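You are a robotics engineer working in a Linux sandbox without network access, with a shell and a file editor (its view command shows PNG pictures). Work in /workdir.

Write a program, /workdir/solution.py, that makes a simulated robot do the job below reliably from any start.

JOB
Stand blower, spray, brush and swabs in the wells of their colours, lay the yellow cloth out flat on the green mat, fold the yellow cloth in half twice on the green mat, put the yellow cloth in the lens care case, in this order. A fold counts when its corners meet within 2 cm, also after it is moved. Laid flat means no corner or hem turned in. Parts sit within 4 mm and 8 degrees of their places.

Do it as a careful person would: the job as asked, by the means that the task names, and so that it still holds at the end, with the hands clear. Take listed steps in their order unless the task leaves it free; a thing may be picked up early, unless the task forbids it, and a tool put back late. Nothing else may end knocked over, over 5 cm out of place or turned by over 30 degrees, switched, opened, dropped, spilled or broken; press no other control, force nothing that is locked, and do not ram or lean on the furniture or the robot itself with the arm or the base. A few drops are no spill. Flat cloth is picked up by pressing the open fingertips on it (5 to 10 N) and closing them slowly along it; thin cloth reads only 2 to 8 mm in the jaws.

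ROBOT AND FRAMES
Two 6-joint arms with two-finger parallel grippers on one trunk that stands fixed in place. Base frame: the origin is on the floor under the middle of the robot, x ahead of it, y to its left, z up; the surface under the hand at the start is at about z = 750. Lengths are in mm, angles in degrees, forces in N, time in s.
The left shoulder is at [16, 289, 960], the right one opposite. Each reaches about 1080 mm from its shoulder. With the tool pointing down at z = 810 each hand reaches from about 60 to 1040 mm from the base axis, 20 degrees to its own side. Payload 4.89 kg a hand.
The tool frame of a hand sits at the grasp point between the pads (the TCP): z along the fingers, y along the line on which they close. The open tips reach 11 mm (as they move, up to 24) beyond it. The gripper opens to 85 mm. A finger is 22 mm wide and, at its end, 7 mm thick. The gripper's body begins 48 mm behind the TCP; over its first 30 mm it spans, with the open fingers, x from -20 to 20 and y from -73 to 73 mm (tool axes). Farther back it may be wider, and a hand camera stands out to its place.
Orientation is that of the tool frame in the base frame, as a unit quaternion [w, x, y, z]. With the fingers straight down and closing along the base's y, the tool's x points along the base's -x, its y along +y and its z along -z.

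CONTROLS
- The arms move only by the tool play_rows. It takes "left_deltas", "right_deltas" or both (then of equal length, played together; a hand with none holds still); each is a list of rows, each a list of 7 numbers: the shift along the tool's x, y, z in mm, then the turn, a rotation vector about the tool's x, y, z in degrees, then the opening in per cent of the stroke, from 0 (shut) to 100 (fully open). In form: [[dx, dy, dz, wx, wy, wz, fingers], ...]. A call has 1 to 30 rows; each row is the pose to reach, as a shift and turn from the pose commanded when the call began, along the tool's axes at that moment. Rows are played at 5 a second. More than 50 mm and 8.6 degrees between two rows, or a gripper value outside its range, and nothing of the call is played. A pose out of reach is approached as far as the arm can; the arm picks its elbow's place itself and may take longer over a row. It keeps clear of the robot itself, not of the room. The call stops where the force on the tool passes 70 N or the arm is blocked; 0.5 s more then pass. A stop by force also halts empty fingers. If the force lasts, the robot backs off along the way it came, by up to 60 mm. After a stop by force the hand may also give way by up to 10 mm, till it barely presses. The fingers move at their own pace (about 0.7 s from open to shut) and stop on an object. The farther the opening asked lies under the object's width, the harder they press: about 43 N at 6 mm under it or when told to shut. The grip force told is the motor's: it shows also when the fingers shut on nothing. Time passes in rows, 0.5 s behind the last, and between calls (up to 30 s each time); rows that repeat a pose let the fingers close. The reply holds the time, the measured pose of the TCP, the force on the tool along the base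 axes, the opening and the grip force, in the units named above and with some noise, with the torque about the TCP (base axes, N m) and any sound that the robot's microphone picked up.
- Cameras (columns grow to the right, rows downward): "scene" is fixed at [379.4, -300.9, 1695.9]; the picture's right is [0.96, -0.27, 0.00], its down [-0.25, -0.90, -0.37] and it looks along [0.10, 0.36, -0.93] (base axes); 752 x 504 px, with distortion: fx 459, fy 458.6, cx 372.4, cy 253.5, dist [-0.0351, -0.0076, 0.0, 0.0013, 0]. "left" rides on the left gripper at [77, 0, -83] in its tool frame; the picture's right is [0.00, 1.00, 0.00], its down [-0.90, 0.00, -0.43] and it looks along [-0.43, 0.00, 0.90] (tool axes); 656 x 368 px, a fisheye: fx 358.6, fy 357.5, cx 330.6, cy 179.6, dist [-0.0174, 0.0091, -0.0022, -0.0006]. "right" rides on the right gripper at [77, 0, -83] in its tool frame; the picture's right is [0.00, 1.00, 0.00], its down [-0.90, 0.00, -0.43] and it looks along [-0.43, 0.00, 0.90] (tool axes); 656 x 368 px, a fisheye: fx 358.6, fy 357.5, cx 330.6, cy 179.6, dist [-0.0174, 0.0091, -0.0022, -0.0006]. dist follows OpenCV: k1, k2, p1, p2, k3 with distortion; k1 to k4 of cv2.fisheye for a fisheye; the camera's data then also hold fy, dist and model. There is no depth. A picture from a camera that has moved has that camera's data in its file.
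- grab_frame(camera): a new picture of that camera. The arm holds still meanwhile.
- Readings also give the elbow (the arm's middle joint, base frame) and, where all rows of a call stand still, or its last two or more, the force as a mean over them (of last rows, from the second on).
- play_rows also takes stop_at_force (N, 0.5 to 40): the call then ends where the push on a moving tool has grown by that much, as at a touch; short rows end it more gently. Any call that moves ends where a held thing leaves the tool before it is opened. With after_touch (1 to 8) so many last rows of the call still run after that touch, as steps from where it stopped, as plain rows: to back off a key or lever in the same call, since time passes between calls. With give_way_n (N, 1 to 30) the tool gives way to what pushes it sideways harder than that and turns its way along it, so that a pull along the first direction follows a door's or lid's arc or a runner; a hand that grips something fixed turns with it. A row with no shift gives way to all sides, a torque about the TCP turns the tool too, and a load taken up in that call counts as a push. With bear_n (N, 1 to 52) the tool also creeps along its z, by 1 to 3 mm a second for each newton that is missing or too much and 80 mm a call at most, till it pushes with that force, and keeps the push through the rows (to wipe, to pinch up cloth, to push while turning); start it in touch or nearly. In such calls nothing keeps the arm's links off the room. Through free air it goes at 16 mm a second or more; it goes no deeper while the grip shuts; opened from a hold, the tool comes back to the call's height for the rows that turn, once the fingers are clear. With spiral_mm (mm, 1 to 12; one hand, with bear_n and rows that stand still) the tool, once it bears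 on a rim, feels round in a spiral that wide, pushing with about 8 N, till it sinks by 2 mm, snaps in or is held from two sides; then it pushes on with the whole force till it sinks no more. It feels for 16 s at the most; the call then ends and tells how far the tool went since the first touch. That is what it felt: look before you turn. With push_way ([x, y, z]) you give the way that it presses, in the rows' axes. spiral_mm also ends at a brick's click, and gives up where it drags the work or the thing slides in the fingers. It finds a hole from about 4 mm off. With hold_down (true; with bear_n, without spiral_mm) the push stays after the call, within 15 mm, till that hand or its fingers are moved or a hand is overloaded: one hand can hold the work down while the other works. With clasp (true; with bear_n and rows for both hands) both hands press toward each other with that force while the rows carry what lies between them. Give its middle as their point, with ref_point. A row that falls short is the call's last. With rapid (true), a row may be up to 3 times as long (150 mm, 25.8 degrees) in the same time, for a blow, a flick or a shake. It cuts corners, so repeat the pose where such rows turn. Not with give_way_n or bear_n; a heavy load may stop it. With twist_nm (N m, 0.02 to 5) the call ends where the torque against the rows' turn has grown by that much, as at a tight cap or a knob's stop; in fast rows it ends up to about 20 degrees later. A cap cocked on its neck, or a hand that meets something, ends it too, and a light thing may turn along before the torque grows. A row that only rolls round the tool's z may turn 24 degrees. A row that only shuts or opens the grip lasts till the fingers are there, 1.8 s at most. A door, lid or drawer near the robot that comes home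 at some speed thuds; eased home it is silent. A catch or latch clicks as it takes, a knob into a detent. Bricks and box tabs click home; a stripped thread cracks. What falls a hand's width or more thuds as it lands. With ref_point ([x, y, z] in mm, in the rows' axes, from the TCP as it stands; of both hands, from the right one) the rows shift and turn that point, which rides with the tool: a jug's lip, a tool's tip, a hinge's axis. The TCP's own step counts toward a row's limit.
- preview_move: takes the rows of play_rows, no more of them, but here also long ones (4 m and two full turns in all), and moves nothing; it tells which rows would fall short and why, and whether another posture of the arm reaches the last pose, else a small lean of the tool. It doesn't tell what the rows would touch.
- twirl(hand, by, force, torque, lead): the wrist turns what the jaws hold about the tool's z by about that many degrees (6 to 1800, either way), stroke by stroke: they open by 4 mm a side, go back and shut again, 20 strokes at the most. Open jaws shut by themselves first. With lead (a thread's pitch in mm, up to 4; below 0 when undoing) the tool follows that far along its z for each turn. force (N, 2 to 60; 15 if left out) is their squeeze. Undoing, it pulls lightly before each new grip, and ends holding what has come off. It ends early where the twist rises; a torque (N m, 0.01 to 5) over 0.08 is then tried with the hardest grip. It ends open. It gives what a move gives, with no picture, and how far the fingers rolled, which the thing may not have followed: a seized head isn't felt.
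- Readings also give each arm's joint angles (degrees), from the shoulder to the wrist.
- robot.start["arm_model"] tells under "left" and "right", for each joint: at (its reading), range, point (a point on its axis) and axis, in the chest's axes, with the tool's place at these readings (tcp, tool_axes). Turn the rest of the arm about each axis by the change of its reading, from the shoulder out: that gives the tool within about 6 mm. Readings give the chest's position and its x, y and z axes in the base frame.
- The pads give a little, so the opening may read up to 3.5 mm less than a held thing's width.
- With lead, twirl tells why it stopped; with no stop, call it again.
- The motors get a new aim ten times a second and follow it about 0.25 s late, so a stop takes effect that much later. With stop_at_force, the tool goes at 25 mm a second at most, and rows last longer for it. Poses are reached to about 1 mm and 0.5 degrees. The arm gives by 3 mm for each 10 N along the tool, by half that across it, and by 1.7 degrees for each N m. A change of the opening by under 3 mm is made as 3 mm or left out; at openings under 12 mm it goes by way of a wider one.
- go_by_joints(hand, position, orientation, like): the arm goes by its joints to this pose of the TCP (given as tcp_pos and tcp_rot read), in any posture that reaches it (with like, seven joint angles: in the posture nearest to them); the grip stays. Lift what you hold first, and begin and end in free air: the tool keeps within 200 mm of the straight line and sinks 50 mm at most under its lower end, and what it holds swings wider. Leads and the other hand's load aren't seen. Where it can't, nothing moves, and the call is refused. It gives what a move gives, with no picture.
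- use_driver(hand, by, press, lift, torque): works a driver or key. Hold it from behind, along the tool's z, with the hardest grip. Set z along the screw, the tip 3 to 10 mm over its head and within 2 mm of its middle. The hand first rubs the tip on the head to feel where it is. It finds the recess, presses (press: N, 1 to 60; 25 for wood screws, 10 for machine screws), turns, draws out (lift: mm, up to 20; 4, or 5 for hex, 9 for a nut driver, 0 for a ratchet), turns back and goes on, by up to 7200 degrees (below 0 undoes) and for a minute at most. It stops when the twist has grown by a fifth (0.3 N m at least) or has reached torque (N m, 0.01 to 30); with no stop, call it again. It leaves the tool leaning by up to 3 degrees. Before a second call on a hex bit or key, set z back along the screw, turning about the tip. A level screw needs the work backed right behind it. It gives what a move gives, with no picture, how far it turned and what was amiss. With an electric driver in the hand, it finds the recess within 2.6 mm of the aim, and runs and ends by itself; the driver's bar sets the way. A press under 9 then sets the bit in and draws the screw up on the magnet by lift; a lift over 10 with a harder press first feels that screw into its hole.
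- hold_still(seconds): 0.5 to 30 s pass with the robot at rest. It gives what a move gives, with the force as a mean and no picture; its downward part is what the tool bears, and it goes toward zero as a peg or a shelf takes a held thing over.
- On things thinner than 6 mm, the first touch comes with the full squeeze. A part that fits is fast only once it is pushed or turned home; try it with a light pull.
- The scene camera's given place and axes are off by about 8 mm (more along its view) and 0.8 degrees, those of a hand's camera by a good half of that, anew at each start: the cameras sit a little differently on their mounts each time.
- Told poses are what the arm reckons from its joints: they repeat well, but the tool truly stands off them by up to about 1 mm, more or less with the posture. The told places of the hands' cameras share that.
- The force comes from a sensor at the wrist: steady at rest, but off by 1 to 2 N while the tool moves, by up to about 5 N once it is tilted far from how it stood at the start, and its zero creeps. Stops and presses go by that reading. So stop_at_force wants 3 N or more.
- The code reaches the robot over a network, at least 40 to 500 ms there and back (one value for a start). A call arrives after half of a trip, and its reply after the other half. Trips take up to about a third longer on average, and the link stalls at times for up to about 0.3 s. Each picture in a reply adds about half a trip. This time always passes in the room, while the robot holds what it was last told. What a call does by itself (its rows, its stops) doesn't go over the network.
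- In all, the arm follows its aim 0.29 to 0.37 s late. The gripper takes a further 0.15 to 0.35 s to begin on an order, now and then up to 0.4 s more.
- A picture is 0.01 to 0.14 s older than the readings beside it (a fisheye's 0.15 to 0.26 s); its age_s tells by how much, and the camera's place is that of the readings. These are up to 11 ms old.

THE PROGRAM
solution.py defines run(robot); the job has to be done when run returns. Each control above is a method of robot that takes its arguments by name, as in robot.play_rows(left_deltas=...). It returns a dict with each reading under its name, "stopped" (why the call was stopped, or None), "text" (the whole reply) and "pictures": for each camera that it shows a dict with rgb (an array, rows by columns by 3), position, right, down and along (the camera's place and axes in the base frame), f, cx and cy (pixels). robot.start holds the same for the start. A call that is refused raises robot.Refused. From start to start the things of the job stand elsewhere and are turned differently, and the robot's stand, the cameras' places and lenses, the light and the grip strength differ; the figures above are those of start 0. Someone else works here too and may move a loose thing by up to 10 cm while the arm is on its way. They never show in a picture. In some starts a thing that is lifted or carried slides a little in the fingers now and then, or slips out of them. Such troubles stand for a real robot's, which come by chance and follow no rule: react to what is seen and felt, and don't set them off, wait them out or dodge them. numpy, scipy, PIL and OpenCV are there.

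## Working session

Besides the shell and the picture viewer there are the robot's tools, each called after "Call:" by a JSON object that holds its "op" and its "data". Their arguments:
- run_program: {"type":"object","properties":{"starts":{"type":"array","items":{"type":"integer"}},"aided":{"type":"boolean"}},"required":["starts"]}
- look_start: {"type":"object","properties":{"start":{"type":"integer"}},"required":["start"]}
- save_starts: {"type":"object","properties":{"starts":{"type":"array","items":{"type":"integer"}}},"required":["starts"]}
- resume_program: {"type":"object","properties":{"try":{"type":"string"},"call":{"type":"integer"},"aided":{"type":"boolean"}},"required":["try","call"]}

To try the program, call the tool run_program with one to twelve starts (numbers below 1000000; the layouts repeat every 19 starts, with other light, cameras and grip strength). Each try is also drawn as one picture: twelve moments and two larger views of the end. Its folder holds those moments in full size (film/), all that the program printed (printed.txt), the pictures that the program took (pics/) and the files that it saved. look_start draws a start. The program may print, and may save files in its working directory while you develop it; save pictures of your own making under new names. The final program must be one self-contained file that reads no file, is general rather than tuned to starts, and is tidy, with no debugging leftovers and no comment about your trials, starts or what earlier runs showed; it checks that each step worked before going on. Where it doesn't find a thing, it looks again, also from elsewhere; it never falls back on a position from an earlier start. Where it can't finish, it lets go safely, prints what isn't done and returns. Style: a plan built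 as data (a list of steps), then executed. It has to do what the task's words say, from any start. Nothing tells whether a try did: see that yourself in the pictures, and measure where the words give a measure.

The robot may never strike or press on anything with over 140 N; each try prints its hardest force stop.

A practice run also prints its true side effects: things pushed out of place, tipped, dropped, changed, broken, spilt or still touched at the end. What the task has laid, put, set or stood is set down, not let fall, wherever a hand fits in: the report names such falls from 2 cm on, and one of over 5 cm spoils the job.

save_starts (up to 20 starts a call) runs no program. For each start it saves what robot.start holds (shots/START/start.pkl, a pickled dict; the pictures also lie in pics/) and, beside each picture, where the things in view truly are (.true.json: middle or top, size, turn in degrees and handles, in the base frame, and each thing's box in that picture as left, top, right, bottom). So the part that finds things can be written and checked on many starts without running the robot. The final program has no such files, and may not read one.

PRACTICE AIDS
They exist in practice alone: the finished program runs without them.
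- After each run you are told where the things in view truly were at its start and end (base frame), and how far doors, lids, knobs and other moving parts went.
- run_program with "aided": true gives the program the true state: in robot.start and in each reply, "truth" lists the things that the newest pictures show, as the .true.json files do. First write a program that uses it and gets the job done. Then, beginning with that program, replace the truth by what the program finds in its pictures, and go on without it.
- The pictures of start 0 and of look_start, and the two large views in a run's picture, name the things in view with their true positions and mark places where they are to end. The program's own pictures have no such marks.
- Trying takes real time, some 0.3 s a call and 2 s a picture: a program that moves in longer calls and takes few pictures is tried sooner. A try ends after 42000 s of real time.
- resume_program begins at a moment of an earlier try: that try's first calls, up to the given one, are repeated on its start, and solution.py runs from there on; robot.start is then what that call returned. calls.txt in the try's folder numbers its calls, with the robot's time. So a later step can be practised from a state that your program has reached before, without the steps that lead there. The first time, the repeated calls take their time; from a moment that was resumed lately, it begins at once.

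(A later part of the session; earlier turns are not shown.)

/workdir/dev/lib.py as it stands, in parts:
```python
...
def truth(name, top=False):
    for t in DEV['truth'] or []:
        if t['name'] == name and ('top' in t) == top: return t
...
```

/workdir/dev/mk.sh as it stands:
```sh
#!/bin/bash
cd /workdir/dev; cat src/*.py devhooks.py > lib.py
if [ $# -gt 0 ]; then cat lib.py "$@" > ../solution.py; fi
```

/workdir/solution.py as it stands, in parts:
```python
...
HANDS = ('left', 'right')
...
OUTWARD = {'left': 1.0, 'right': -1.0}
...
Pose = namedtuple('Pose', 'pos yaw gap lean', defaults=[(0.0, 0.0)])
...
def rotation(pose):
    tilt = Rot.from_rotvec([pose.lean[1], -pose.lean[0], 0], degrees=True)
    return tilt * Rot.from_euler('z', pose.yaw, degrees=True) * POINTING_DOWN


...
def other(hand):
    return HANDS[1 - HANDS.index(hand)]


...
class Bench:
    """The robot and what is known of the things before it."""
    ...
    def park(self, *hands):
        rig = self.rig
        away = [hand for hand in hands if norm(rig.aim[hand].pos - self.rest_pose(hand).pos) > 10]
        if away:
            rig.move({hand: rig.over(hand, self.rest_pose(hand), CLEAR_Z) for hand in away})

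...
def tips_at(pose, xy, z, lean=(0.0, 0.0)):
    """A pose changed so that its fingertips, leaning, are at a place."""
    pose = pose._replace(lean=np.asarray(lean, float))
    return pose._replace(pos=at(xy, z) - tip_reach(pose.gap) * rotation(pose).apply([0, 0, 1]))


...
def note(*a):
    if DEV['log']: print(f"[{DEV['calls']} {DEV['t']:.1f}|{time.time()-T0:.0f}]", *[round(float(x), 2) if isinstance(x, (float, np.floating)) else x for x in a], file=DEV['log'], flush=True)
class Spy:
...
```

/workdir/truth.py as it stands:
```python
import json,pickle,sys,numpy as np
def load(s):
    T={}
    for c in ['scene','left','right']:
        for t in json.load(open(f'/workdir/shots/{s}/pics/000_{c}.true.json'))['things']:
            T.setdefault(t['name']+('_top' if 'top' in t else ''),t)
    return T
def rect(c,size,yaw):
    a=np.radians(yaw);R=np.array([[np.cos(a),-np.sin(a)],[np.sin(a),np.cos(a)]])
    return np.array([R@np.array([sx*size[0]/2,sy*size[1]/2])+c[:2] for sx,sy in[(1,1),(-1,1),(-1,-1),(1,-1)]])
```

```bash
cd /workdir; ls runs | tr '\n' ' '; echo; for s in 95 96 97 99 100 103 105 107 109 110 111 112; do echo "== $s"; grep -E "TRUE (seen|spread|dabbed)|hems|TAUT" runs/019_start$s/log.txt | cut -c1-200 | head -12; done | head -120
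```

```text
002_start0 003_start10 004_start15 004_start16 004_start4 005_start1 005_start13 005_start14 005_start3 005_start4 005_start9 006_start1 006_start11 006_start12 006_start14 006_start3 006_start9 007_start1 007_start14 007_start28 007_start31 007_start42 007_start49 007_start64 007_start73 008_start64 009_start64 010_start64 011_start14 012_start64 013_start64 014_start64 015_start64 016_start64 017_start0 017_start16 017_start21 017_start27 017_start32 017_start44 017_start48 017_start5 017_start53 017_start61 017_start68 017_start74 018_start76 018_start77 018_start78 018_start80 018_start81 018_start84 018_start86 018_start88 018_start90 018_start91 018_start92 018_start93 019_start100 019_start103 019_start105 019_start107 019_start109 019_start110 019_start111 019_start112 019_start95 019_start96 019_start97 019_start99 
== 95
[32 68.6|264] TRUE seen [[629, -134, 751], [566, -193, 751], [543, -328, 751], [720, -211, 751]] open 0.39 top 800.0 sides [86.0, 137.0, 212.0, 119.0]
[44 95.7|544] TRUE seen [[552, 178, 753], [521, 15, 766], [486, -92, 753], [674, 25, 753]] open 0.52 top 790.0 sides [166.0, 113.0, 221.0, 196.0]
[44 95.7|544] hems [(1.79, -38, 0, [[674, 24], [546, 186]]), (1.45, 58, 0, [[484, -92], [674, 24]]), (1.18, 3, 180, [[498, 132], [484, -92]]), (0.71, 44, 0, [[564, -86], [674, 24]])]
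[51 114.8|749] TAUT 179.32 2.9 2.3
[58 130.0|888] TRUE seen [[662, 148, 753], [434, 168, 753], [430, -74, 753], [666, -52, 754]] open 0.9 top 776.0 sides [229.0, 242.0, 237.0, 200.0]
[58 130.0|888] hems [(3.09, 0, 180, [[433, 169], [429, -75]]), (2.93, 85, 0, [[429, -75], [666, -54]]), (2.66, -94, 180, [[429, -75], [666, -54]]), (2.06, -85, 0, [[662, 150], [433, 169]])]
[66 149.2|1066] TAUT 220.21 2.3 2.3
[73 163.0|1172] TRUE seen [[652, 172, 759], [429, 173, 753], [427, -72, 753], [656, -65, 753]] open 0.95 top 768.0 sides [223.0, 245.0, 229.0, 237.0]
[73 163.0|1172] TRUE spread [[652, 172, 759], [429, 173, 753], [427, -72, 753], [656, -65, 753]] open 0.95 top 768.0 sides [223.0, 245.0, 229.0, 237.0]
[83 181.1|1301] TRUE dabbed [[667, 165, 753], [437, 187, 753], [427, -53, 753], [666, -51, 753]] open 0.96 top 767.0 sides [231.0, 240.0, 239.0, 216.0]
[103 219.3|1531] TRUE seen [[697, 127, 753], [474, 168, 753], [434, -75, 753], [670, -115, 751]] open 0.99 top 766.0 sides [227.0, 246.0, 239.0, 244.0]
== 96
[32 71.2|280] TRUE seen [[627, -197, 751], [578, -267, 751], [566, -381, 751], [752, -284, 751]] open 0.4 top 795.0 sides [85.0, 115.0, 210.0, 152.0]
[44 98.4|579] TRUE seen [[539, 103, 765], [479, -76, 753], [510, -158, 752], [631, -48, 753]] open 0.47 top 782.0 sides [189.0, 88.0, 164.0, 177.0]
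[44 98.4|579] hems [(1.59, -5, 180, [[486, 59], [508, -162]]), (1.43, 49, 0, [[508, -162], [660, -33]]), (1.22, -43, 0, [[660, -33], [531, 101]]), (0.26, 18, 180, [[531, 101], [473, -75]])]
[51 117.5|769] TAUT 242.52 1.5 2.2
[61 134.2|973] TRUE seen [[518, 163, 756], [551, 55, 753], [387, -114, 755], [584, 13, 755]] open 0.51 top 780.0 sides [113.0, 236.0, 234.0, 164.0]
[61 134.2|973] hems [(2.26, 58, 0, [[384, -113], [585, 10]]), (1.2, -19, 0, [[585, 10], [529, 167]]), (-2.96, 58, 180, [[585, 10], [384, -113]]), (-4.72, -19, 180, [[529, 167], [585, 10]])]
[68 154.2|1179] TAUT 196.01 2.2 1.9
[75 169.0|1316] TRUE seen [[429, 118, 753], [426, -122, 753], [670, -121, 760], [663, 116, 754]] open 0.96 top 766.0 sides [240.0, 244.0, 237.0, 234.0]
[75 169.0|1316] TRUE spread [[429, 118, 753], [426, -122, 753], [670, -121, 760], [663, 116, 754]] open 0.96 top 766.0 sides [240.0, 244.0, 237.0, 234.0]
[85 187.2|1431] TRUE dabbed [[443, 132, 753], [440, -110, 753], [684, -109, 757], [662, 125, 753]] open 0.94 top 768.0 sides [242.0, 244.0, 235.0, 219.0]
[112 240.5|1719] TRUE seen [[471, 113, 753], [459, -114, 753], [702, -140, 751], [676, 100, 753]] open 0.92 top 770.0 sides [227.0, 244.0, 241.0, 205.0]
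[127 272.6|2027] TRUE seen [[370, -44, 751], [377, -51, 751], [615, -38, 753], [596, -39, 756]] open 0.48 top 773.0 sides [10.0, 238.0, 19.0, 226.0]
== 97
[32 73.0|282] TRUE seen [[681, -145, 751], [632, -225, 751], [621, -288, 782], [767, -212, 753]] open 0.33 top 797.0 sides [94.0, 71.0, 167.0, 109.0]
[44 97.4|514] TRUE seen [[584, 107, 755], [567, 5, 753], [568, -8, 772], [722, -11, 753]] open 0.4 top 789.0 sides [103.0, 23.0, 155.0, 182.0]
[44 97.4|514] hems [(0.36, 1, 180, [[546, 125], [541, -39]]), (0.09, -54, 0, [[733, -7], [546, 125]]), (-0.3, 80, 0, [[541, -39], [733, -7]]), (-2.47, -54, 180, [[546, 125], [733, -7]])]
[51 122.0|859] TAUT 240.4 3.7 3.0
[58 136.4|1004] TRUE seen [[483, 168, 753], [570, 71, 753], [501, -43, 800], [654, 53, 753]] open 0.54 top 800.0 sides [130.0, 141.0, 187.0, 206.0]
[58 136.4|1004] hems [(1.45, -3, 180, [[464, 185], [480, -71]]), (1.34, -49, 0, [[653, 53], [486, 196]]), (1.26, 43, 0, [[532, -74], [653, 53]]), (1.11, 6, 180, [[486, 196], [460, -45]])]
[65 161.6|1337] TAUT 237.51 3.7 3.3
[72 176.0|1507] TRUE seen [[505, 194, 753], [568, 62, 753], [490, -60, 795], [647, 34, 753]] open 0.53 top 795.0 sides [146.0, 151.0, 188.0, 214.0]
[72 176.0|1507] hems [(2.3, -39, 0, [[645, 33], [498, 211]]), (1.2, 46, 0, [[515, -91], [645, 33]]), (0.92, -51, 0, [[645, 33], [462, 176]]), (0.63, 58, 0, [[476, -71], [645, 33]])]
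[79 196.0|1659] TAUT 204.3 10.7 2.2
[86 211.7|1830] TRUE seen [[717, 168, 753], [479, 167, 753], [482, -72, 763], [712, -69, 755]] open 0.98 top 769.0 sides [238.0, 239.0, 230.0, 237.0]
[86 211.7|1830] TRUE spread [[717, 168, 753], [479, 167, 753], [482, -72, 763], [712, -69, 755]] open 0.98 top 769.0 sides [238.0, 239.0, 230.0, 237.0]
== 99
[17 43.7|189] TRUE seen [[587, -122, 751], [534, -188, 751], [537, -277, 759], [685, -175, 753]] open 0.35 top 802.0 sides [85.0, 89.0, 180.0, 111.0]
[29 72.7|533] TRUE seen [[469, 219, 754], [442, 80, 769], [454, -1, 759], [572, 57, 753]] open 0.39 top 792.0 sides [142.0, 82.0, 132.0, 192.0]
[29 72.7|533] hems [(1.33, -46, 0, [[608, 83], [469, 217]]), (1.06, 1, 180, [[469, 217], [462, -29]]), (0.73, -7, 180, [[436, 168], [462, -29]]), (0.49, 52, 0, [[462, -29], [608, 83]])]
[40 105.1|837] TRUE seen [[467, 226, 755], [440, 81, 768], [522, -51, 798], [571, 57, 753]] open 0.44 top 798.0 sides [148.0, 158.0, 127.0, 198.0]
[40 105.1|837] hems [(0.59, 25, 0, [[539, -56], [606, 84]]), (0.46, -24, 180, [[432, 174], [539, -56]]), (0.22, 8, 180, [[469, 224], [442, 39]]), (0.18, -44, 0, [[606, 84], [469, 224]])]
[47 122.9|1000] TAUT 125.7 2.4 1.9
[54 138.1|1138] TRUE seen [[384, 257, 755], [363, 27, 753], [609, 4, 753], [564, 165, 753]] open 0.91 top 774.0 sides [231.0, 247.0, 167.0, 202.0]
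[54 138.1|1138] hems [(3.07, 95, 0, [[363, 25], [608, 2]]), (2.84, -84, 180, [[363, 25], [608, 2]]), (2.79, 4, 180, [[383, 259], [363, 25]]), (2.27, -71, 0, [[618, 180], [383, 259]])]
[61 161.5|1317] TAUT 218.2 2.4 2.4
[68 176.6|1442] TRUE seen [[383, -25, 764], [613, -19, 754], [609, 225, 755], [377, 217, 753]] open 0.96 top 769.0 sides [230.0, 244.0, 232.0, 242.0]
[68 176.6|1442] TRUE spread [[383, -25, 764], [613, -19, 754], [609, 225, 755], [377, 217, 753]] open 0.96 top 769.0 sides [230.0, 244.0, 232.0, 242.0]
[78 195.3|1537] TRUE dabbed [[401, -38, 766], [613, -30, 753], [618, 207, 753], [396, 204, 753]] open 0.96 top 768.0 sides [213.0, 237.0, 222.0, 242.0]
== 100
[32 80.9|333] TRUE seen [[709, -178, 751], [659, -261, 751], [654, -389, 759], [792, -293, 751]] open 0.38 top 798.0 sides [97.0, 128.0, 168.0, 142.0]
[44 113.8|715] TRUE seen [[629, 136, 753], [597, -32, 753], [634, -78, 757], [737, 37, 753]] open 0.47 top 793.0 sides [171.0, 59.0, 154.0, 147.0]
[44 113.8|715] hems [(1.37, -4, 180, [[583, 142], [596, -31]]), (1.23, -12, 180, [[583, 142], [632, -80]]), (1.02, -48, 0, [[765, 53], [638, 166]]), (0.69, -63, 0, [[765, 53], [583, 142]])]
[51 139.2|1042] TAUT 165.12 3.1 2.3
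[58 154.3|1194] TRUE seen [[569, 135, 753], [526, -45, 753], [760, -44, 753], [738, 198, 753]] open 0.87 top 777.0 sides [185.0, 234.0, 243.0, 180.0]
[58 154.3|1194] hems [(3.34, -5, 0, [[760, -43], [738, 198]]), (2.72, 89, 0, [[527, -46], [760, -43]]), (2.47, -90, 180, [[527, -46], [760, -43]]), (1.63, 0, 180, [[528, 150], [527, -46]])]
[65 174.9|1378] TAUT 214.81 2.3 2.3
[72 191.3|1520] TRUE seen [[530, 176, 753], [529, -66, 753], [762, -71, 753], [763, 174, 754]] open 0.96 top 767.0 sides [242.0, 233.0, 245.0, 233.0]
[72 191.3|1520] TRUE spread [[530, 176, 753], [529, -66, 753], [762, -71, 753], [763, 174, 754]] open 0.96 top 767.0 sides [242.0, 233.0, 245.0, 233.0]
[82 213.4|1650] TRUE dabbed [[545, 176, 753], [542, -65, 753], [761, -72, 753], [764, 174, 753]] open 0.94 top 768.0 sides [241.0, 219.0, 246.0, 219.0]
[109 276.2|1977] TRUE seen [[551, 175, 753], [548, -65, 753], [762, -71, 753], [764, 173, 753]] open 0.95 top 759.0 sides [240.0, 214.0, 244.0, 213.0]
== 103
[32 74.1|320] TRUE seen [[583, -146, 751], [531, -217, 751], [508, -351, 751], [670, -214, 754]] open 0.37 top 803.0 sides [88.0, 136.0, 212.0, 110.0]
[44 102.3|645] TRUE seen [[502, 149, 753], [473, 42, 771], [489, -90, 753], [600, 24, 753]] open 0.44 top 789.0 sides [112.0, 134.0, 159.0, 159.0]
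[44 102.3|645] hems [(1.07, 46, 0, [[488, -92], [629, 42]]), (1.0, -45, 0, [[629, 42], [501, 168]]), (-0.11, 14, 180, [[501, 168], [459, 6]]), (-0.57, 5, 180, [[501, 168], [481, -37]])]
[51 125.8|914] TAUT 179.74 2.0 2.3
[58 141.2|1054] TRUE seen [[364, 181, 753], [380, -58, 753], [613, -47, 753], [609, 197, 753]] open 1.0 top 766.0 sides [240.0, 233.0, 244.0, 246.0]
[58 141.2|1054] TRUE spread [[364, 181, 753], [380, -58, 753], [613, -47, 753], [609, 197, 753]] open 1.0 top 766.0 sides [240.0, 233.0, 244.0, 246.0]
[68 160.6|1173] TRUE dabbed [[381, 168, 753], [397, -69, 753], [615, -57, 753], [625, 178, 753]] open 0.97 top 766.0 sides [238.0, 218.0, 235.0, 244.0]
[88 202.1|1404] TRUE seen [[419, 141, 753], [416, -79, 753], [631, -86, 753], [649, 128, 753]] open 0.88 top 775.0 sides [220.0, 215.0, 215.0, 230.0]
== 105
[17 43.1|182] TRUE seen [[720, -208, 751], [664, -280, 751], [680, -420, 780], [819, -265, 754]] open 0.38 top 804.0 sides [91.0, 144.0, 210.0, 114.0]
[29 65.6|416] TRUE seen [[631, 102, 753], [609, -14, 753], [627, -149, 753], [746, -44, 753]] open 0.43 top 791.0 sides [118.0, 136.0, 159.0, 186.0]
[29 65.6|416] hems [(2.23, -10, 180, [[581, 84], [626, -153]]), (1.47, -47, 0, [[773, -29], [620, 112]]), (1.13, 49, 0, [[626, -153], [773, -29]]), (0.37, -9, 180, [[605, -22], [626, -153]])]
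[36 84.5|631] TAUT 272.4 3.6 2.4
[43 97.8|767] TRUE seen [[569, 140, 753], [640, 45, 753], [534, -131, 753], [692, 2, 753]] open 0.54 top 772.0 sides [119.0, 205.0, 207.0, 185.0]
[43 97.8|767] hems [(1.88, 2, 180, [[517, 157], [505, -99]]), (1.86, 49, 0, [[533, -133], [690, 0]]), (1.56, -47, 0, [[690, 0], [517, 157]]), (1.27, -36, 0, [[690, 0], [574, 156]])]
[50 115.8|965] TAUT 260.31 3.6 2.4
[57 129.1|1091] TRUE seen [[566, 140, 753], [643, 28, 753], [532, -173, 775], [692, -12, 753]] open 0.54 top 775.0 sides [136.0, 231.0, 228.0, 197.0]
[57 129.1|1091] hems [(2.28, -37, 0, [[690, -12], [560, 155]]), (1.71, 44, 0, [[534, -171], [690, -12]]), (0.86, -51, 0, [[690, -12], [516, 128]]), (-2.63, -51, 180, [[516, 128], [690, -12]])]
[65 152.1|1320] TAUT 194.0 12.0 2.4
[72 166.6|1437] TRUE seen [[751, 111, 753], [527, 119, 753], [531, -124, 757], [762, -108, 754]] open 0.93 top 774.0 sides [224.0, 243.0, 232.0, 219.0]
[72 166.6|1437] TRUE spread [[751, 111, 753], [527, 119, 753], [531, -124, 757], [762, -108, 754]] open 0.93 top 774.0 sides [224.0, 243.0, 232.0, 219.0]
== 107
[17 43.6|168] TRUE seen [[625, -79, 751], [574, -158, 751], [568, -264, 781], [713, -185, 751]] open 0.34 top 795.0 sides [94.0, 110.0, 168.0, 138.0]
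[29 69.5|444] TRUE seen [[523, 194, 753], [489, 20, 775], [504, -9, 777], [646, 56, 757]] open 0.45 top 784.0 sides [179.0, 33.0, 157.0, 185.0]
[29 69.5|444] hems [(0.87, -49, 0, [[675, 69], [514, 204]]), (0.34, -45, 0, [[675, 69], [548, 195]]), (0.2, -7, 180, [[479, 184], [504, -3]]), (0.18, -59, 0, [[675, 69], [479, 184]])]
[36 91.0|732] TAUT 185.6 3.2 2.9
[43 105.6|888] TRUE seen [[656, 193, 753], [479, 175, 753], [462, 25, 753], [620, 6, 753]] open 0.64 top 791.0 sides [178.0, 151.0, 159.0, 190.0]
[43 105.6|888] hems [(1.99, 97, 0, [[460, 25], [665, -1]]), (1.76, -82, 180, [[460, 25], [665, -1]]), (1.41, 6, 180, [[477, 176], [460, 25]]), (1.1, 1, 0, [[665, -1], [670, 216]])]
[52 127.4|952] TRUE seen [[656, 193, 753], [479, 175, 753], [462, 25, 753], [620, 6, 753]] open 0.64 top 791.0 sides [178.0, 151.0, 159.0, 190.0]
[52 127.4|952] hems [(1.34, 6, 180, [[478, 176], [460, 25]]), (1.11, 1, 0, [[664, -1], [670, 216]]), (0.98, 97, 0, [[460, 25], [664, -1]]), (0.76, -101, 0, [[670, 216], [478, 176]])]
[59 145.4|1106] TAUT 217.31 2.4 2.4
[66 159.0|1242] TRUE seen [[655, 215, 763], [426, 224, 754], [425, -21, 753], [658, -17, 753]] open 0.96 top 769.0 sides [229.0, 245.0, 233.0, 232.0]
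[66 159.0|1242] TRUE spread [[655, 215, 763], [426, 224, 754], [425, -21, 753], [658, -17, 753]] open 0.96 top 769.0 sides [229.0, 245.0, 233.0, 232.0]
[76 176.7|1361] TRUE dabbed [[658, 231, 758], [418, 230, 753], [421, -16, 753], [662, -9, 753]] open 0.98 top 766.0 sides [240.0, 246.0, 241.0, 240.0]
== 109
[32 72.4|284] TRUE seen [[552, -213, 751], [506, -296, 751], [501, -393, 788], [642, -314, 751]] open 0.32 top 797.0 sides [95.0, 104.0, 166.0, 135.0]
[44 101.5|582] TRUE seen [[453, 124, 753], [434, -29, 763], [425, -148, 753], [570, -61, 753]] open 0.4 top 799.0 sides [154.0, 120.0, 169.0, 219.0]
[44 101.5|582] hems [(1.15, -39, 0, [[593, -44], [456, 122]]), (0.95, 7, 180, [[456, 122], [425, -122]]), (0.69, 58, 0, [[423, -149], [593, -44]]), (-0.79, 65, 0, [[425, -122], [593, -44]])]
[51 120.7|802] TAUT 198.41 1.6 2.3
[58 136.7|956] TRUE seen [[602, 133, 759], [363, 79, 753], [427, -159, 752], [586, -100, 753]] open 0.91 top 782.0 sides [245.0, 246.0, 170.0, 234.0]
[58 136.7|956] hems [(3.08, -15, 180, [[363, 79], [427, -157]]), (2.9, -102, 0, [[606, 134], [363, 79]]), (2.69, 77, 180, [[606, 134], [363, 79]]), (2.61, -2, 0, [[619, -102], [606, 134]])]
[65 154.5|1114] TAUT 218.9 2.3 2.3
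[72 168.7|1225] TRUE seen [[607, 125, 753], [376, 128, 754], [376, -119, 753], [608, -116, 753]] open 0.96 top 768.0 sides [231.0, 247.0, 232.0, 241.0]
[72 168.7|1225] TRUE spread [[607, 125, 753], [376, 128, 754], [376, -119, 753], [608, -116, 753]] open 0.96 top 768.0 sides [231.0, 247.0, 232.0, 241.0]
[82 187.1|1335] TRUE dabbed [[594, 124, 753], [375, 126, 753], [376, -119, 753], [595, -118, 753]] open 0.94 top 768.0 sides [219.0, 245.0, 219.0, 242.0]
[109 242.6|1714] TRUE seen [[531, 78, 753], [335, 56, 713], [337, -186, 728], [550, -163, 751]] open 0.87 top 763.0 sides [201.0, 242.0, 215.0, 242.0]
[124 275.2|2029] TRUE seen [[531, -44, 753], [326, -30, 704], [333, -45, 708], [526, -55, 753]] open 0.46 top 768.0 sides [211.0, 17.0, 198.0, 12.0]
== 110
[17 46.5|200] TRUE seen [[554, -231, 751], [510, -308, 751], [509, -442, 751], [653, -320, 751]] open 0.39 top 799.0 sides [89.0, 134.0, 189.0, 133.0]
[29 77.1|514] TRUE seen [[483, 120, 753], [494, -44, 753], [484, -167, 752], [557, -61, 753]] open 0.38 top 800.0 sides [164.0, 123.0, 129.0, 196.0]
[29 77.1|514] hems [(2.13, -15, 180, [[426, 75], [491, -163]]), (0.87, -13, 0, [[544, -133], [485, 117]]), (0.79, -31, 0, [[588, -49], [485, 117]]), (0.57, 40, 0, [[491, -163], [588, -49]])]
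[40 104.5|786] TRUE seen [[460, 128, 753], [494, -44, 753], [493, -164, 751], [557, -61, 753]] open 0.4 top 800.0 sides [175.0, 120.0, 121.0, 212.0]
[40 104.5|786] hems [(2.07, -35, 0, [[589, -49], [460, 129]]), (1.17, -17, 180, [[420, 74], [493, -164]]), (1.08, 39, 0, [[493, -164], [589, -49]]), (0.8, -16, 0, [[549, -123], [482, 106]])]
[47 130.7|1068] TAUT 222.8 2.4 3.2
[54 146.1|1226] TRUE seen [[610, 125, 753], [384, 84, 753], [428, -158, 752], [588, -108, 753]] open 0.89 top 775.0 sides [230.0, 246.0, 168.0, 234.0]
[54 146.1|1226] hems [(3.06, -10, 180, [[383, 83], [428, -159]]), (2.6, -100, 0, [[614, 127], [383, 83]]), (2.53, -2, 0, [[625, -115], [614, 127]]), (2.38, 79, 180, [[614, 127], [383, 83]])]
```

```bash
cd /workdir; for s in 95 96 97 99 100 103 105 107 109 110 111 112; do echo "== $s"; grep -E "FACE|DEPTH|Blocked|near the other" runs/019_start$s/log.txt | cut -c1-220 | head -5; done; python3 -c "
import pickle,numpy as np
np.set_printoptions(precision=1,suppress=True)
s=pickle.load(open('shots/0/start.pkl','rb'))
for h in ('left','right'):
    m=s['arm_model'][h]
    for k,v in m.items(): print(h,k,np.array(v).round(2).tolist())
import truth
for i in range(19):
    t=truth.load(i); 
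    m=[x for x in t if x['name']=='green mat'][0] if isinstance(t,list) else t['green mat']
    print(i,{k:m[k] for k in m if k in ('top','turn','centre','turn_deg')})
"; grep -rn "preview" dev/*.py | head -3
```

```text
== 95
[98 212.7|1505] move stopped in row 2 (left hand): the arm was blocked (arm near the other arm); the commanded pose is now the measured one {} ('left', array([634.8, 126.8, 914.5]), array([ 0.2, -0.2, -0.2]), 0.0) ('righ
[98 212.7|1505] EXC stopped in row 2 (left hand): the arm was blocked (arm near the other arm); the commanded pose is now the measured one
== 96
[137 293.1|2142] DEPTH 13.72
[142 304.4|2204] FACE 3.0 [ 1.26 -0.07  3.13] [3.7 1.5 6.2]
== 97
[110 264.6|2167] move stopped in row 17 (left hand): the arm was blocked (arm near the other arm); the commanded pose is now the measured one {} ('left', array([596.3, 188.6, 920. ]), array([ 0. ,  0.7, -0.3]), 0.0) ('ri
[110 264.6|2167] EXC stopped in row 17 (left hand): the arm was blocked (arm near the other arm); the commanded pose is now the measured one
[116 274.3|2196] move stopped in row 7 (left hand): the arm was blocked (arm near the other arm); the commanded pose is now the measured one {} ('right', array([523.7,  -9.4, 998.9]), array([ 1.6, -0.3, -0.6]), 47.4) ('l
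    raise Blocked(stopped)
<run_path>.Blocked: stopped in row 7 (left hand): the arm was blocked (arm near the other arm); the commanded pose is now the measured one
== 99
[92 226.8|1700] move stopped in row 17 (left hand): the arm was blocked (arm near the other arm); the commanded pose is now the measured one {} ('left', array([579.4, 185.2, 919.9]), array([ 0.9,  0.9, -0.1]), 0.0) ('rig
[92 226.8|1700] EXC stopped in row 17 (left hand): the arm was blocked (arm near the other arm); the commanded pose is now the measured one
== 100
[110 280.2|1985] move stopped in row 8 (left hand): the arm was blocked (arm near the other arm); the commanded pose is now the measured one {} ('right', array([574. ,  19.9, 959.9]), array([ 0.8, -0.7, -0.5]), 40.6) ('l
    raise Blocked(stopped)
<run_path>.Blocked: stopped in row 8 (left hand): the arm was blocked (arm near the other arm); the commanded pose is now the measured one
== 103
== 105
    raise Blocked(stopped)
<run_path>.Blocked: stopped in row 12 (left hand): the force on the tool passed its limit at 81 N (the readings are from after the stop); the commanded pose is now the measured one
== 107
[45 111.8|906] move stopped in row 1 (left hand): the arm was blocked (arm near the other arm); the commanded pose is now the measured one {} ('left', array([623.5,  49.8, 939.2]), array([0.2, 0.2, 0.1]), 34.4) ('right',
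[45 111.8|906] EXC stopped in row 1 (left hand): the arm was blocked (arm near the other arm); the commanded pose is now the measured one
[91 208.0|1550] move stopped in row 2 (left hand): the arm was blocked (arm near the other arm); the commanded pose is now the measured one {} ('left', array([604.2, 242.5, 911.7]), array([-0.3,  0.1,  0.3]), 0.0) ('righ
[91 208.0|1550] EXC stopped in row 2 (left hand): the arm was blocked (arm near the other arm); the commanded pose is now the measured one
[124 266.7|1948] DEPTH 24.56
== 109
[125 278.7|2038] move stopped in row 13 (left hand): the arm was blocked (arm near the other arm); the commanded pose is now the measured one {} ('right', array([375.4, -29. , 945.9]), array([ 0.5, -0.3, -0.7]), 0.0) ('l
    raise Blocked(stopped)
<run_path>.Blocked: stopped in row 13 (left hand): the arm was blocked (arm near the other arm); the commanded pose is now the measured one
== 110
    raise Blocked(stopped)
<run_path>.Blocked: stopped in row 5 (right hand): the force on the tool passed its limit at 88 N (the readings are from after the stop); the commanded pose is now the measured one
== 111
[96 240.5|1899] move stopped in row 2 (left hand): the arm was blocked (arm near the other arm); the commanded pose is now the measured one {} ('left', array([779.4, 126.3, 909.3]), array([-0.2,  0.6,  0.4]), 0.0) ('righ
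[96 240.5|1899] EXC stopped in row 2 (left hand): the arm was blocked (arm near the other arm); the commanded pose is now the measured one
[102 249.8|1934] move stopped in row 8 (left hand): the arm was blocked (arm near the other arm); the commanded pose is now the measured one {} ('right', array([640.4, -13.5, 970.5]), array([ 0.1,  0.3, -0.2]), 40.3) ('l
    raise Blocked(stopped)
<run_path>.Blocked: stopped in row 8 (left hand): the arm was blocked (arm near the other arm); the commanded pose is now the measured one
== 112
[97 207.4|1588] move stopped in row 2 (left hand): the arm was blocked (arm near the other arm); the commanded pose is now the measured one {} ('left', array([793.7,  62.6, 910.6]), array([ 0.8,  0.3, -0.6]), 0.0) ('righ
[97 207.4|1588] EXC stopped in row 2 (left hand): the arm was blocked (arm near the other arm); the commanded pose is now the measured one
[104 217.7|1624] move stopped in row 2 (left hand): the arm was blocked (arm near the other arm); the commanded pose is now the measured one {} ('right', array([640.6, -47.5, 945.5]), array([-0.1,  0.3,  1.4]), 40.0) ('l
    raise Blocked(stopped)
<run_path>.Blocked: stopped in row 2 (left hand): the arm was blocked (arm near the other arm); the commanded pose is now the measured one
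left at [18.52, 16.93, 0.0, 80.32, 97.05, 89.75, 19.02]
left range [[-170.0, 170.0], [-95.0, 112.0], [0.0, 0.0], [2.0, 164.0], [-66.0, 273.0], [-170.0, 170.0], [-175.0, 175.0]]
left point [[60.0, 420.0, 0.0], [16.2, 289.1, 0.0], [16.2, 289.1, 0.0], [175.1, 374.1, 406.6], [543.9, 250.5, 357.1], [503.5, 130.1, 357.1], [597.9, 98.0, 256.8]]
left axis [[0.0, 0.0, -1.0], [0.32, 0.95, 0.0], [0.0, 0.0, 0.0], [0.32, 0.95, 0.0], [-0.32, -0.95, 0.0], [0.95, -0.32, -0.0], [0.0, 0.0, 1.0]]
dev/e1.py:19:    r=robot.preview_move(right_deltas=[[0,500,0,0,0,0,100],[-500,500,0,0,0,0,100],[-900,500,0,0,0,0,100]]); print(r)
dev/e8.py:20:                try: r = robot.preview_move(**P); t = r['text']Traceback (most recent call last):
  File "<string>", line 7, in <module>
    for k,v in m.items(): print(h,k,np.array(v).round(2).tolist())
                                    ~~~~~~~~~~~~~~~~~^^^
numpy._core._exceptions._UFuncOutputCastingError: Cannot cast ufunc 'multiply' output from dtype('float64') to dtype('bool') with casting rule 'same_kind'
```

```bash
cd /workdir; cat dev/e8.py; python3 -c "
import pickle,numpy as np
s=pickle.load(open('shots/0/start.pkl','rb'))
for h in ('left','right'):
    m=s['arm_model'][h]
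    for k,v in m.items(): print(h,k,v)
"; cat truth.py; ls runs/009_start64 runs/010_start64 | head -30; head -c 2500 runs/009_start64/log.txt
```

```text
def rows_of(rig, hand, poses):
    start, back = rig.aim[hand].pos, rotation(rig.aim[hand]).inv()
    return [[*back.apply(p.pos - start).tolist(), *(back * rotation(p)).as_rotvec(degrees=True).tolist(), p.gap / .85] for p in poses]
def run(robot):
    b = Bench(Spy(robot)); rig = b.rig
    b.park(*HANDS)
    rig.move({h: [Pose(np.array([400., OUTWARD[h] * 250, 950]), -90 * OUTWARD[h], 60)] for h in HANDS})
    first = True
    for xe in (346, 396, 546):
        for yc in (-30, 60, 160):
            for L, al in ((50, 25), (65, 20), (65, 35), (80, 20), (80, 35)):
                P = {}
                for h in HANDS:
                    s = OUTWARD[h]; lean = unit(-s * al) * L
                    g = Pose(None, -s * (90 + al), 60., lean); ax = rotation(g).apply([0, 0, 1])
                    g = g._replace(pos=np.array([xe - 4, yc + s * 45, 753]) - 24 * ax)
                    e = Pose(np.array([xe + 200, yc + s * 52, 785]), -s * 90, 0., np.array([-20., -s * 20]))
                    mid = between(g, e, .5); mid = mid._replace(pos=mid.pos + [0, 0, 110])
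                    P[h + '_deltas'] = rows_of(rig, h, [g._replace(pos=g.pos + [-20, s * 40, 100]), g._replace(pos=g.pos + [-35, s * 10, 0]), g, mid, e])
                try: r = robot.preview_move(**P); t = r['text']
                except robot.Refused as x: t = 'REFUSED ' + str(x)
                note(xe, yc, L, al, t[:330].replace('\n', ' | '))
left at [18.52, 16.93, 0.0, 80.32, 97.05, 89.75, 19.02]
left range [[-170.0, 170.0], [-95.0, 112.0], [0.0, 0.0], [2.0, 164.0], [-66.0, 273.0], [-170.0, 170.0], [-175.0, 175.0]]
left point [[60.0, 420.0, 0.0], [16.2, 289.1, 0.0], [16.2, 289.1, 0.0], [175.1, 374.1, 406.6], [543.9, 250.5, 357.1], [503.5, 130.1, 357.1], [597.9, 98.0, 256.8]]
left axis [[0.0, 0.0, -1.0], [0.3176, 0.9482, 0.0], [0.0, 0.0, 0.0], [0.3176, 0.9482, 0.0], [-0.3176, -0.9482, 0.0], [0.9482, -0.3176, -0.0034], [0.0046, 0.0031, 1.0]]
left slides [False, False, False, False, False, False, False]
left tcp [597.2, 97.6, 114.8]
left tool_axes [[-1.0, -0.0088, 0.0046], [-0.0088, 1.0, -0.0031], [-0.0046, -0.0031, -1.0]]
right at [-2.94, 13.48, 0.0, 91.47, 104.92, 90.0, -2.92]
right range [[-170.0, 170.0], [-95.0, 112.0], [0.0, 0.0], [2.0, 164.0], [-66.0, 273.0], [-170.0, 170.0], [-175.0, 175.0]]
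right point [[60.0, -420.0, 0.0], [67.1, -282.2, 0.0], [67.1, -282.2, 0.0], [159.3, -418.1, 413.3], [537.5, -437.5, 312.2], [544.0, -310.7, 312.2], [643.9, -315.8, 212.2]]
right axis [[0.0, 0.0, 1.0], [0.0513, 0.9987, 0.0], [0.0, 0.0, 0.0], [0.0513, 0.9987, 0.0], [-0.0513, -0.9987, 0.0], [-0.9987, 0.0513, 0.0004], [-0.0004, 0.0, -1.0]]
right slides [False, False, False, False, False, False, False]
right tcp [643.8, -315.8, 70.1]
right tool_axes [[-1.0, 0.0003, 0.0004], [0.0003, 1.0, 0.0], [-0.0004, 0.0, -1.0]]
import json,pickle,sys,numpy as np
def load(s):
    T={}
    for c in ['scene','left','right']:
        for t in json.load(open(f'/workdir/shots/{s}/pics/000_{c}.true.json'))['things']:
            T.setdefault(t['name']+('_top' if 'top' in t else ''),t)
    return T
def rect(c,size,yaw):
    a=np.radians(yaw);R=np.array([[np.cos(a),-np.sin(a)],[np.sin(a),np.cos(a)]])
    return np.array([R@np.array([sx*size[0]/2,sy*size[1]/2])+c[:2] for sx,sy in[(1,1),(-1,1),(-1,-1),(1,-1)]])
runs/009_start64:
calls.txt
film
film.png
log.txt
pics
printed.txt
solution.py
state_fold2.pkl
v008_right.pkl
v009_left.pkl
v011_right.pkl
v012_left.pkl
v017_right.pkl

runs/010_start64:
calls.txt
film
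film.png
log.txt
pics
printed.txt
solution.py
v008_right.pkl
v009_left.pkl
v020_right.pkl
v021_left.pkl
[0 0.0|1] VARIANT 1
[1 325.5|8] move None {} ('left', array([552. , 202. , 876.7]), array([-0.7,  0.2, -0.3]), 85.1)
[2 327.8|13] move None {} ('right', array([ 559.1, -129.3,  819.5]), array([ 0.1, -0.9, -0.2]), 34.1)
[3 329.1|19] move None {} ('right', array([ 559.1, -129.3,  781.9]), array([-0.5, -0.1, -0.3]), 34.1)
[4 330.4|29] move None {'bear_n': 7} ('right', array([ 559.5, -128.7,  777. ]), array([-1.7,  0. ,  7.8]), 34.3)
[5 337.5|126] move None {'bear_n': 7} ('right', array([ 559.9, -128.2,  780. ]), array([-1.1,  2.3,  7.2]), 2.0)
[6 338.6|142] move None {} ('right', array([ 559.2, -129.2,  792. ]), array([ 0. , -0.5, -1. ]), 2.0)
[6 338.6|142] PINCH [2.0]
[7 342.2|191] move None {} ('right', array([550.3, -21.3, 876.3]), array([ 0.3, -0.3, -1. ]), 2.0)
[8 342.2|194] view right
[9 342.2|196] view left
[9 342.2|196] TRUE top [[482, 78, 753], [515, -44, 864], [497, -134, 775], [487, 97, 756]] open 0.39 top 864.0 sides [168.0, 128.0, 232.0, 20.0]
[10 344.7|223] move None {} ('right', array([548.1,  38.9, 859.4]), array([ 0.2, -0.5, -0.5]), 2.0)
[11 344.7|225] view right
[12 344.7|228] view left
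[12 344.7|228] TRUE down [[482, 78, 753], [509, 14, 845], [467, -42, 753], [487, 97, 756]] open 0.35 top 846.0 sides [115.0, 116.0, 140.0, 20.0]
[13 346.8|240] move None {} ('right', array([548.1,  38.9, 859.3]), array([ 0. , -0.5, -0.5]), 29.9)
[14 347.6|243] move None {} ('right', array([548.1,  38.9, 859.3]), array([ 0. , -0.5, -0.5]), 29.9)
[15 351.1|251] move None {} ('left', array([ 340.6,  520.6, 1029.9]), array([-0.5,  0.2, -0.6]), 85.1)
[16 353.6|257] move None {} ('right', array([ 499.3,  -16.6, 1067.4]), array([ 0. , -0.5, -0.8]), 85.1)
[17 353.6|259] view right
[17 353.6|259] TRUE fold2 [[483, 78, 753], [531, 81, 758], [464, -46, 753], [487, 97, 757]] open 0.35 top 783.0 sides [48.0, 144.0, 145.0, 20.0]
[17 353.6|259] outline fold2 area 0.35 [([491, -91], 104, 0.4, 53), ([614, -33], 104, 0.2, 141), ([593, 107], 84, 0.3, 67), ([488, 98], 111, 0.9, 2), ([463, -49], 104, 0.8, 3)]
[17 353.6|259] STATE fold2
[17 353.6|259] rect [531.67  10.08] [150.86 185.51] 8.66
```

```bash
cd /workdir; python3 - <<'E'
import truth
for i in range(19):
    t=truth.load(i); m=t['green mat_top'] if 'green mat_top' in t else t['green mat']
    c=t.get('lens care case') or t.get('lens care case_top')
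    print(i,[round(x) for x in m['top'][:2]],m.get('turn'),m.get('yaw'), 'case', {k:(v if not isinstance(v,list) else [round(x) for x in v]) for k,v in c.items() if k in ('centre','top','turn','yaw','turn_deg')})
print(m)
E
cat > dev/e15.py <<'E'
def rows_of(rig, hand, poses):
    start, back = rig.aim[hand].pos, rotation(rig.aim[hand]).inv()
    return [[*back.apply(p.pos - start).tolist(), *(back * rotation(p)).as_rotvec(degrees=True).tolist(), p.gap / .85] for p in poses]
def run(robot):
    b = Bench(Spy(robot)); rig = b.rig
    b.park(*HANDS)
    def show(tag, P):
        try: t = robot.preview_move(**{h + '_deltas': rows_of(rig, h, p) for h, p in P.items()})['text']
        except robot.Refused as x: t = 'REFUSED ' + str(x)
        note(tag, t[:420].replace('\n', ' | '))
    ax = np.array([1., 0])
    for xe in (340, 380, 440, 540):
        for yc in (10, 160):
            for hand in HANDS:
                s = OUTWARD[hand]
                for L in (35, 50):
                    def g(y, z, yaw): return tips_at(Pose(None, yaw, 0.), [xe + 3, y], z, ax * L)
                    path = [Pose(np.array([420., yc + s * 200, 950]), s * 45., 0.), g(yc + s * 105, 850, s * 90.), g(yc + s * 105, 756, s * 90.), g(yc + s * 60, 820, s * 45.), g(yc, 830, 0.), g(yc - s * 60, 820, -s * 45.), g(yc - s * 105, 765, -s * 90.)]
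                    show(f'{xe} {yc} {hand} L{L} solo', {hand: path})
                    for hy, hl in ((s * 90., 10), (0., 25), (s * 150., 10)):
                        def k(y, z): return tips_at(Pose(None, hy, 0.), [xe + 92, y], z, -ax * hl)
                        help_ = [Pose(np.array([650., -s * 300 + yc, 1000]), hy / 2, 0.), k(yc + s * 105, 850), k(yc + s * 105, 756), k(yc + s * 60, 820), k(yc, 830), k(yc - s * 60, 820), k(yc - s * 105, 765)]
                        if L == 50: show(f'{xe} {yc} {hand} L{L} help {hy} {hl}', {hand: path, other(hand): help_})
E
dev/mk.sh e15.py; tail -3 solution.py | cut -c1-100
```

```text
0 [544, 60] None -90.0 case {'centre': [581, 244, 766], 'yaw': -1.0}
1 [544, 10] None -90.0 case {'centre': [565, 178, 766], 'yaw': 69.0}
2 [594, 60] None -90.0 case {'centre': [632, 308, 765], 'yaw': 0.0}
3 [694, 60] None -90.0 case {'centre': [794, 278, 765], 'yaw': 92.0}
4 [494, 110] None -90.0 case {'centre': [523, 428, 764], 'yaw': 93.0}
5 [644, 60] None -90.0 case {'centre': [655, 334, 765], 'yaw': 18.0}
6 [694, 10] None -90.0 case {'centre': [779, 188, 766], 'yaw': -112.0}
7 [544, 10] None -90.0 case {'centre': [563, 177, 766], 'yaw': -19.0}
8 [494, 60] None -90.0 case {'centre': [535, 241, 766], 'yaw': 98.0}
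9 [644, 60] None -90.0 case {'centre': [654, 271, 766], 'yaw': -32.0}
10 [644, 10] None -90.0 case {'centre': [677, 358, 764], 'yaw': -167.0}
11 [544, 60] None -90.0 case {'centre': [635, 244, 766], 'yaw': -118.0}
12 [544, 110] None -90.0 case {'centre': [568, 440, 764], 'yaw': 29.0}
13 [644, 60] None -90.0 case {'centre': [686, 236, 766], 'yaw': 17.0}
14 [494, 10] None -90.0 case {'centre': [593, 179, 766], 'yaw': 41.0}
15 [494, 10] None -90.0 case {'centre': [517, 356, 764], 'yaw': 20.0}
16 [694, 10] None -90.0 case {'centre': [718, 335, 764], 'yaw': -176.0}
17 [694, 10] None -90.0 case {'centre': [797, 215, 765], 'yaw': 80.0}
18 [494, 160] None -90.0 case {'centre': [513, 549, 764], 'yaw': 167.0}
{'name': 'green mat', 'top': [494.0, 160.0, 752.0], 'size': [320.0, 296.0], 'yaw': -90.0}
                        def k(y, z): return tips_at(Pose(None, hy, 0.), [xe + 92, y], z, -ax * hl)
                        help_ = [Pose(np.array([650., -s * 300 + yc, 1000]), hy / 2, 0.), k(yc + s *
                        if L == 50: show(f'{xe} {yc} {hand} L{L} help {hy} {hl}', {hand: path, other
```

Call:
{"op": "run_program", "data": {"starts": [0]}}

```text
start 0: the program ran to its end; ended at 39 s after 81 calls; force stops 0; side effects: none; picture: runs/020_start0/film.png
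truly, at the start (base frame, mm): lens care case middle [581.0, 244.0, 766.0], turned -1.0 degrees; orange air blower middle [425.0, -238.0, 799.0], turned 104.0 degrees; blue spray bottle middle [510.0, -295.0, 791.0], turned 121.0 degrees; green lens brush middle [509.0, -173.0, 794.0], turned -173.0 degrees; purple swab tube middle [445.0, -330.0, 787.0], turned 134.0 degrees; yellow cloth middle [618.0, -223.0, 764.0], its own corners [[629.0, -134.0, 751.0], [566.0, -193.0, 751.0], [543.0, -328.0, 751.0], [720.0, -211.0, 751.0]], 39% lying open; green mat top [544.0, 60.0, 752.0], turned -90.0 degrees; lens care case top [580.0, 206.0, 757.0], turned -1.0 degrees; tilt foot middle [826.0, -306.0, 857.0], turned -78.0 degrees; lens cap middle [783.0, -383.0, 822.0], turned -78.0 degrees; focus ring middle [792.0, -381.0, 822.0], turned to 20.0 degrees (shut 0.0, open 120.0); rubber foot middle [831.0, -172.0, 868.0], turned -78.0 degrees; rubber foot middle [880.0, -395.0, 868.0], turned -78.0 degrees; projector middle [917.0, -270.0, 810.0], turned -78.0 degrees; console power button middle [824.0, 107.0, 788.0], slid to -0.0 (shut 0.0, open 2.0); dust filter middle [915.0, -125.0, 817.0], turned -78.0 degrees
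truly, at the end (base frame, mm): lens care case middle [581.0, 244.0, 766.0], turned -1.0 degrees; orange air blower middle [425.0, -238.0, 799.0], turned 104.0 degrees; blue spray bottle middle [510.0, -295.0, 791.0], turned 121.0 degrees; green lens brush middle [509.0, -173.0, 794.0], turned -173.0 degrees; purple swab tube middle [445.0, -330.0, 787.0], turned 134.0 degrees; yellow cloth middle [618.0, -223.0, 764.0], its own corners [[629.0, -134.0, 751.0], [566.0, -193.0, 751.0], [543.0, -328.0, 751.0], [720.0, -211.0, 751.0]], 39% lying open; green mat top [544.0, 60.0, 752.0], turned -90.0 degrees; lens care case top [580.0, 206.0, 757.0], turned -1.0 degrees; white power plug middle [441.0, -653.0, 755.0], turned 0.0 degrees; white power plug middle [483.0, -653.0, 755.0], turned 0.0 degrees; red video plug middle [526.0, -653.0, 756.0], turned 0.0 degrees; folded orange t-shirt middle [258.0, 790.0, 771.0], turned 1.0 degrees; red video plug middle [568.0, -653.0, 756.0], turned 0.0 degrees; folded orange t-shirt middle [255.0, 781.0, 750.0], turned -1.0 degrees; white power lead middle [462.0, -781.0, 753.0]; red video lead middle [547.0, -781.0, 753.0]
truly, parts that move: focus ring turns from 0 (shut) to 120 (open) degrees: 20 at the start, 20 to 20 on the way, 20 at the end; console power button slides from 0 (shut) to 2 (open) mm: -0 at the start, -0 to -0 on the way, -0 at the end
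```

```bash
cd /workdir; sed 's/^\[[^]]*\] //' runs/020_start0/log.txt | head -14 | cut -c1-460; python3 - <<'E'
import re
for l in open('/workdir/runs/020_start0/log.txt'):
    l=l.split('] ',1)[1]
    if 'solo' in l or 'help' in l:
        tag=re.match(r'\d+ \d+ \w+ L\d+ (solo|help \S+ \S+)',l)[0]
        print(tag, '|', l[len(tag):].strip()[:0] , 'OK' if 'short' not in l else '')
E
```

```text
move None {} ('left', array([ 339.2,  519.3, 1029.9]), array([ 0.7, -0.1, -0.6]), 85.1) ('right', array([ 340.3, -519.4, 1029.8]), array([ 0.2, -0.2,  0.4]), 85.1)
340 10 left L35 solo every row is in reach
340 10 left L50 solo every row is in reach
340 10 left L50 help 90.0 10 every row is in reach
340 10 left L50 help 0.0 25 every row is in reach
340 10 left L50 help 150.0 10 every row is in reach
340 10 right L35 solo every row is in reach
340 10 right L50 solo every row is in reach
340 10 right L50 help -90.0 10 every row is in reach
340 10 right L50 help 0.0 25 every row is in reach
340 10 right L50 help -150.0 10 every row is in reach
340 160 left L35 solo left hand would fall short: row 2, 3, 4, 5, 6 (row 2: the arm would meet the robot's body; short by 53.0 mm and 19.0 degrees; another posture of the arm reaches the last pose)
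340 160 left L50 solo left hand would fall short: row 2, 3, 4, 5, 6, 7 (row 2: the arm would meet the robot's body; short by 80.0 mm and 34.0 degrees; another posture of the arm reaches the last pose)
340 160 left L50 help 90.0 10 left hand would fall short: row 2, 3, 4, 5, 6, 7 (row 2: the arm would meet the robot's body; short by 80.0 mm and 34.0 degrees; another posture of the arm reaches the last pose)
340 10 left L35 solo |  OK
340 10 left L50 solo |  OK
340 10 left L50 help 90.0 10 |  OK
340 10 left L50 help 0.0 25 |  OK
340 10 left L50 help 150.0 10 |  OK
340 10 right L35 solo |  OK
340 10 right L50 solo |  OK
340 10 right L50 help -90.0 10 |  OK
340 10 right L50 help 0.0 25 |  OK
340 10 right L50 help -150.0 10 |  OK
340 160 left L35 solo |  
340 160 left L50 solo |  
340 160 left L50 help 90.0 10 |  
340 160 left L50 help 0.0 25 |  
340 160 left L50 help 150.0 10 |  
340 160 right L35 solo |  
340 160 right L50 solo |  
340 160 right L50 help -90.0 10 |  
340 160 right L50 help 0.0 25 |  
340 160 right L50 help -150.0 10 |  
380 10 left L35 solo |  OK
380 10 left L50 solo |  OK
380 10 left L50 help 90.0 10 |  OK
380 10 left L50 help 0.0 25 |  OK
380 10 left L50 help 150.0 10 |  OK
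380 10 right L35 solo |  OK
380 10 right L50 solo |  OK
380 10 right L50 help -90.0 10 |  OK
380 10 right L50 help 0.0 25 |  OK
380 10 right L50 help -150.0 10 |  OK
380 160 left L35 solo |  
380 160 left L50 solo |  
380 160 left L50 help 90.0 10 |  
380 160 left L50 help 0.0 25 |  
380 160 left L50 help 150.0 10 |  
380 160 right L35 solo |  
380 160 right L50 solo |  
380 160 right L50 help -90.0 10 |  
380 160 right L50 help 0.0 25 |  
380 160 right L50 help -150.0 10 |  
440 10 left L35 solo |  OK
440 10 left L50 solo |  OK
440 10 left L50 help 90.0 10 |  OK
440 10 left L50 help 0.0 25 |  OK
440 10 left L50 help 150.0 10 |  OK
440 10 right L35 solo |  OK
440 10 right L50 solo |  OK
440 10 right L50 help -90.0 10 |  OK
440 10 right L50 help 0.0 25 |  OK
440 10 right L50 help -150.0 10 |  OK
440 160 left L35 solo |  OK
440 160 left L50 solo |  
440 160 left L50 help 90.0 10 |  
440 160 left L50 help 0.0 25 |  
440 160 left L50 help 150.0 10 |  
440 160 right L35 solo |  OK
440 160 right L50 solo |  
440 160 right L50 help -90.0 10 |  OK
440 160 right L50 help 0.0 25 |  OK
440 160 right L50 help -150.0 10 |  OK
540 10 left L35 solo |  OK
540 10 left L50 solo |  OK
540 10 left L50 help 90.0 10 |  OK
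540 10 left L50 help 0.0 25 |  OK
540 10 left L50 help 150.0 10 |  OK
540 10 right L35 solo |  OK
540 10 right L50 solo |  OK
540 10 right L50 help -90.0 10 |  OK
540 10 right L50 help 0.0 25 |  OK
540 10 right L50 help -150.0 10 |  OK
540 160 left L35 solo |  OK
540 160 left L50 solo |  OK
540 160 left L50 help 90.0 10 |  
540 160 left L50 help 0.0 25 |  
540 160 left L50 help 150.0 10 |  
540 160 right L35 solo |  OK
540 160 right L50 solo |  OK
540 160 right L50 help -90.0 10 |  OK
540 160 right L50 help 0.0 25 |  OK
540 160 right L50 help -150.0 10 |  OK
```

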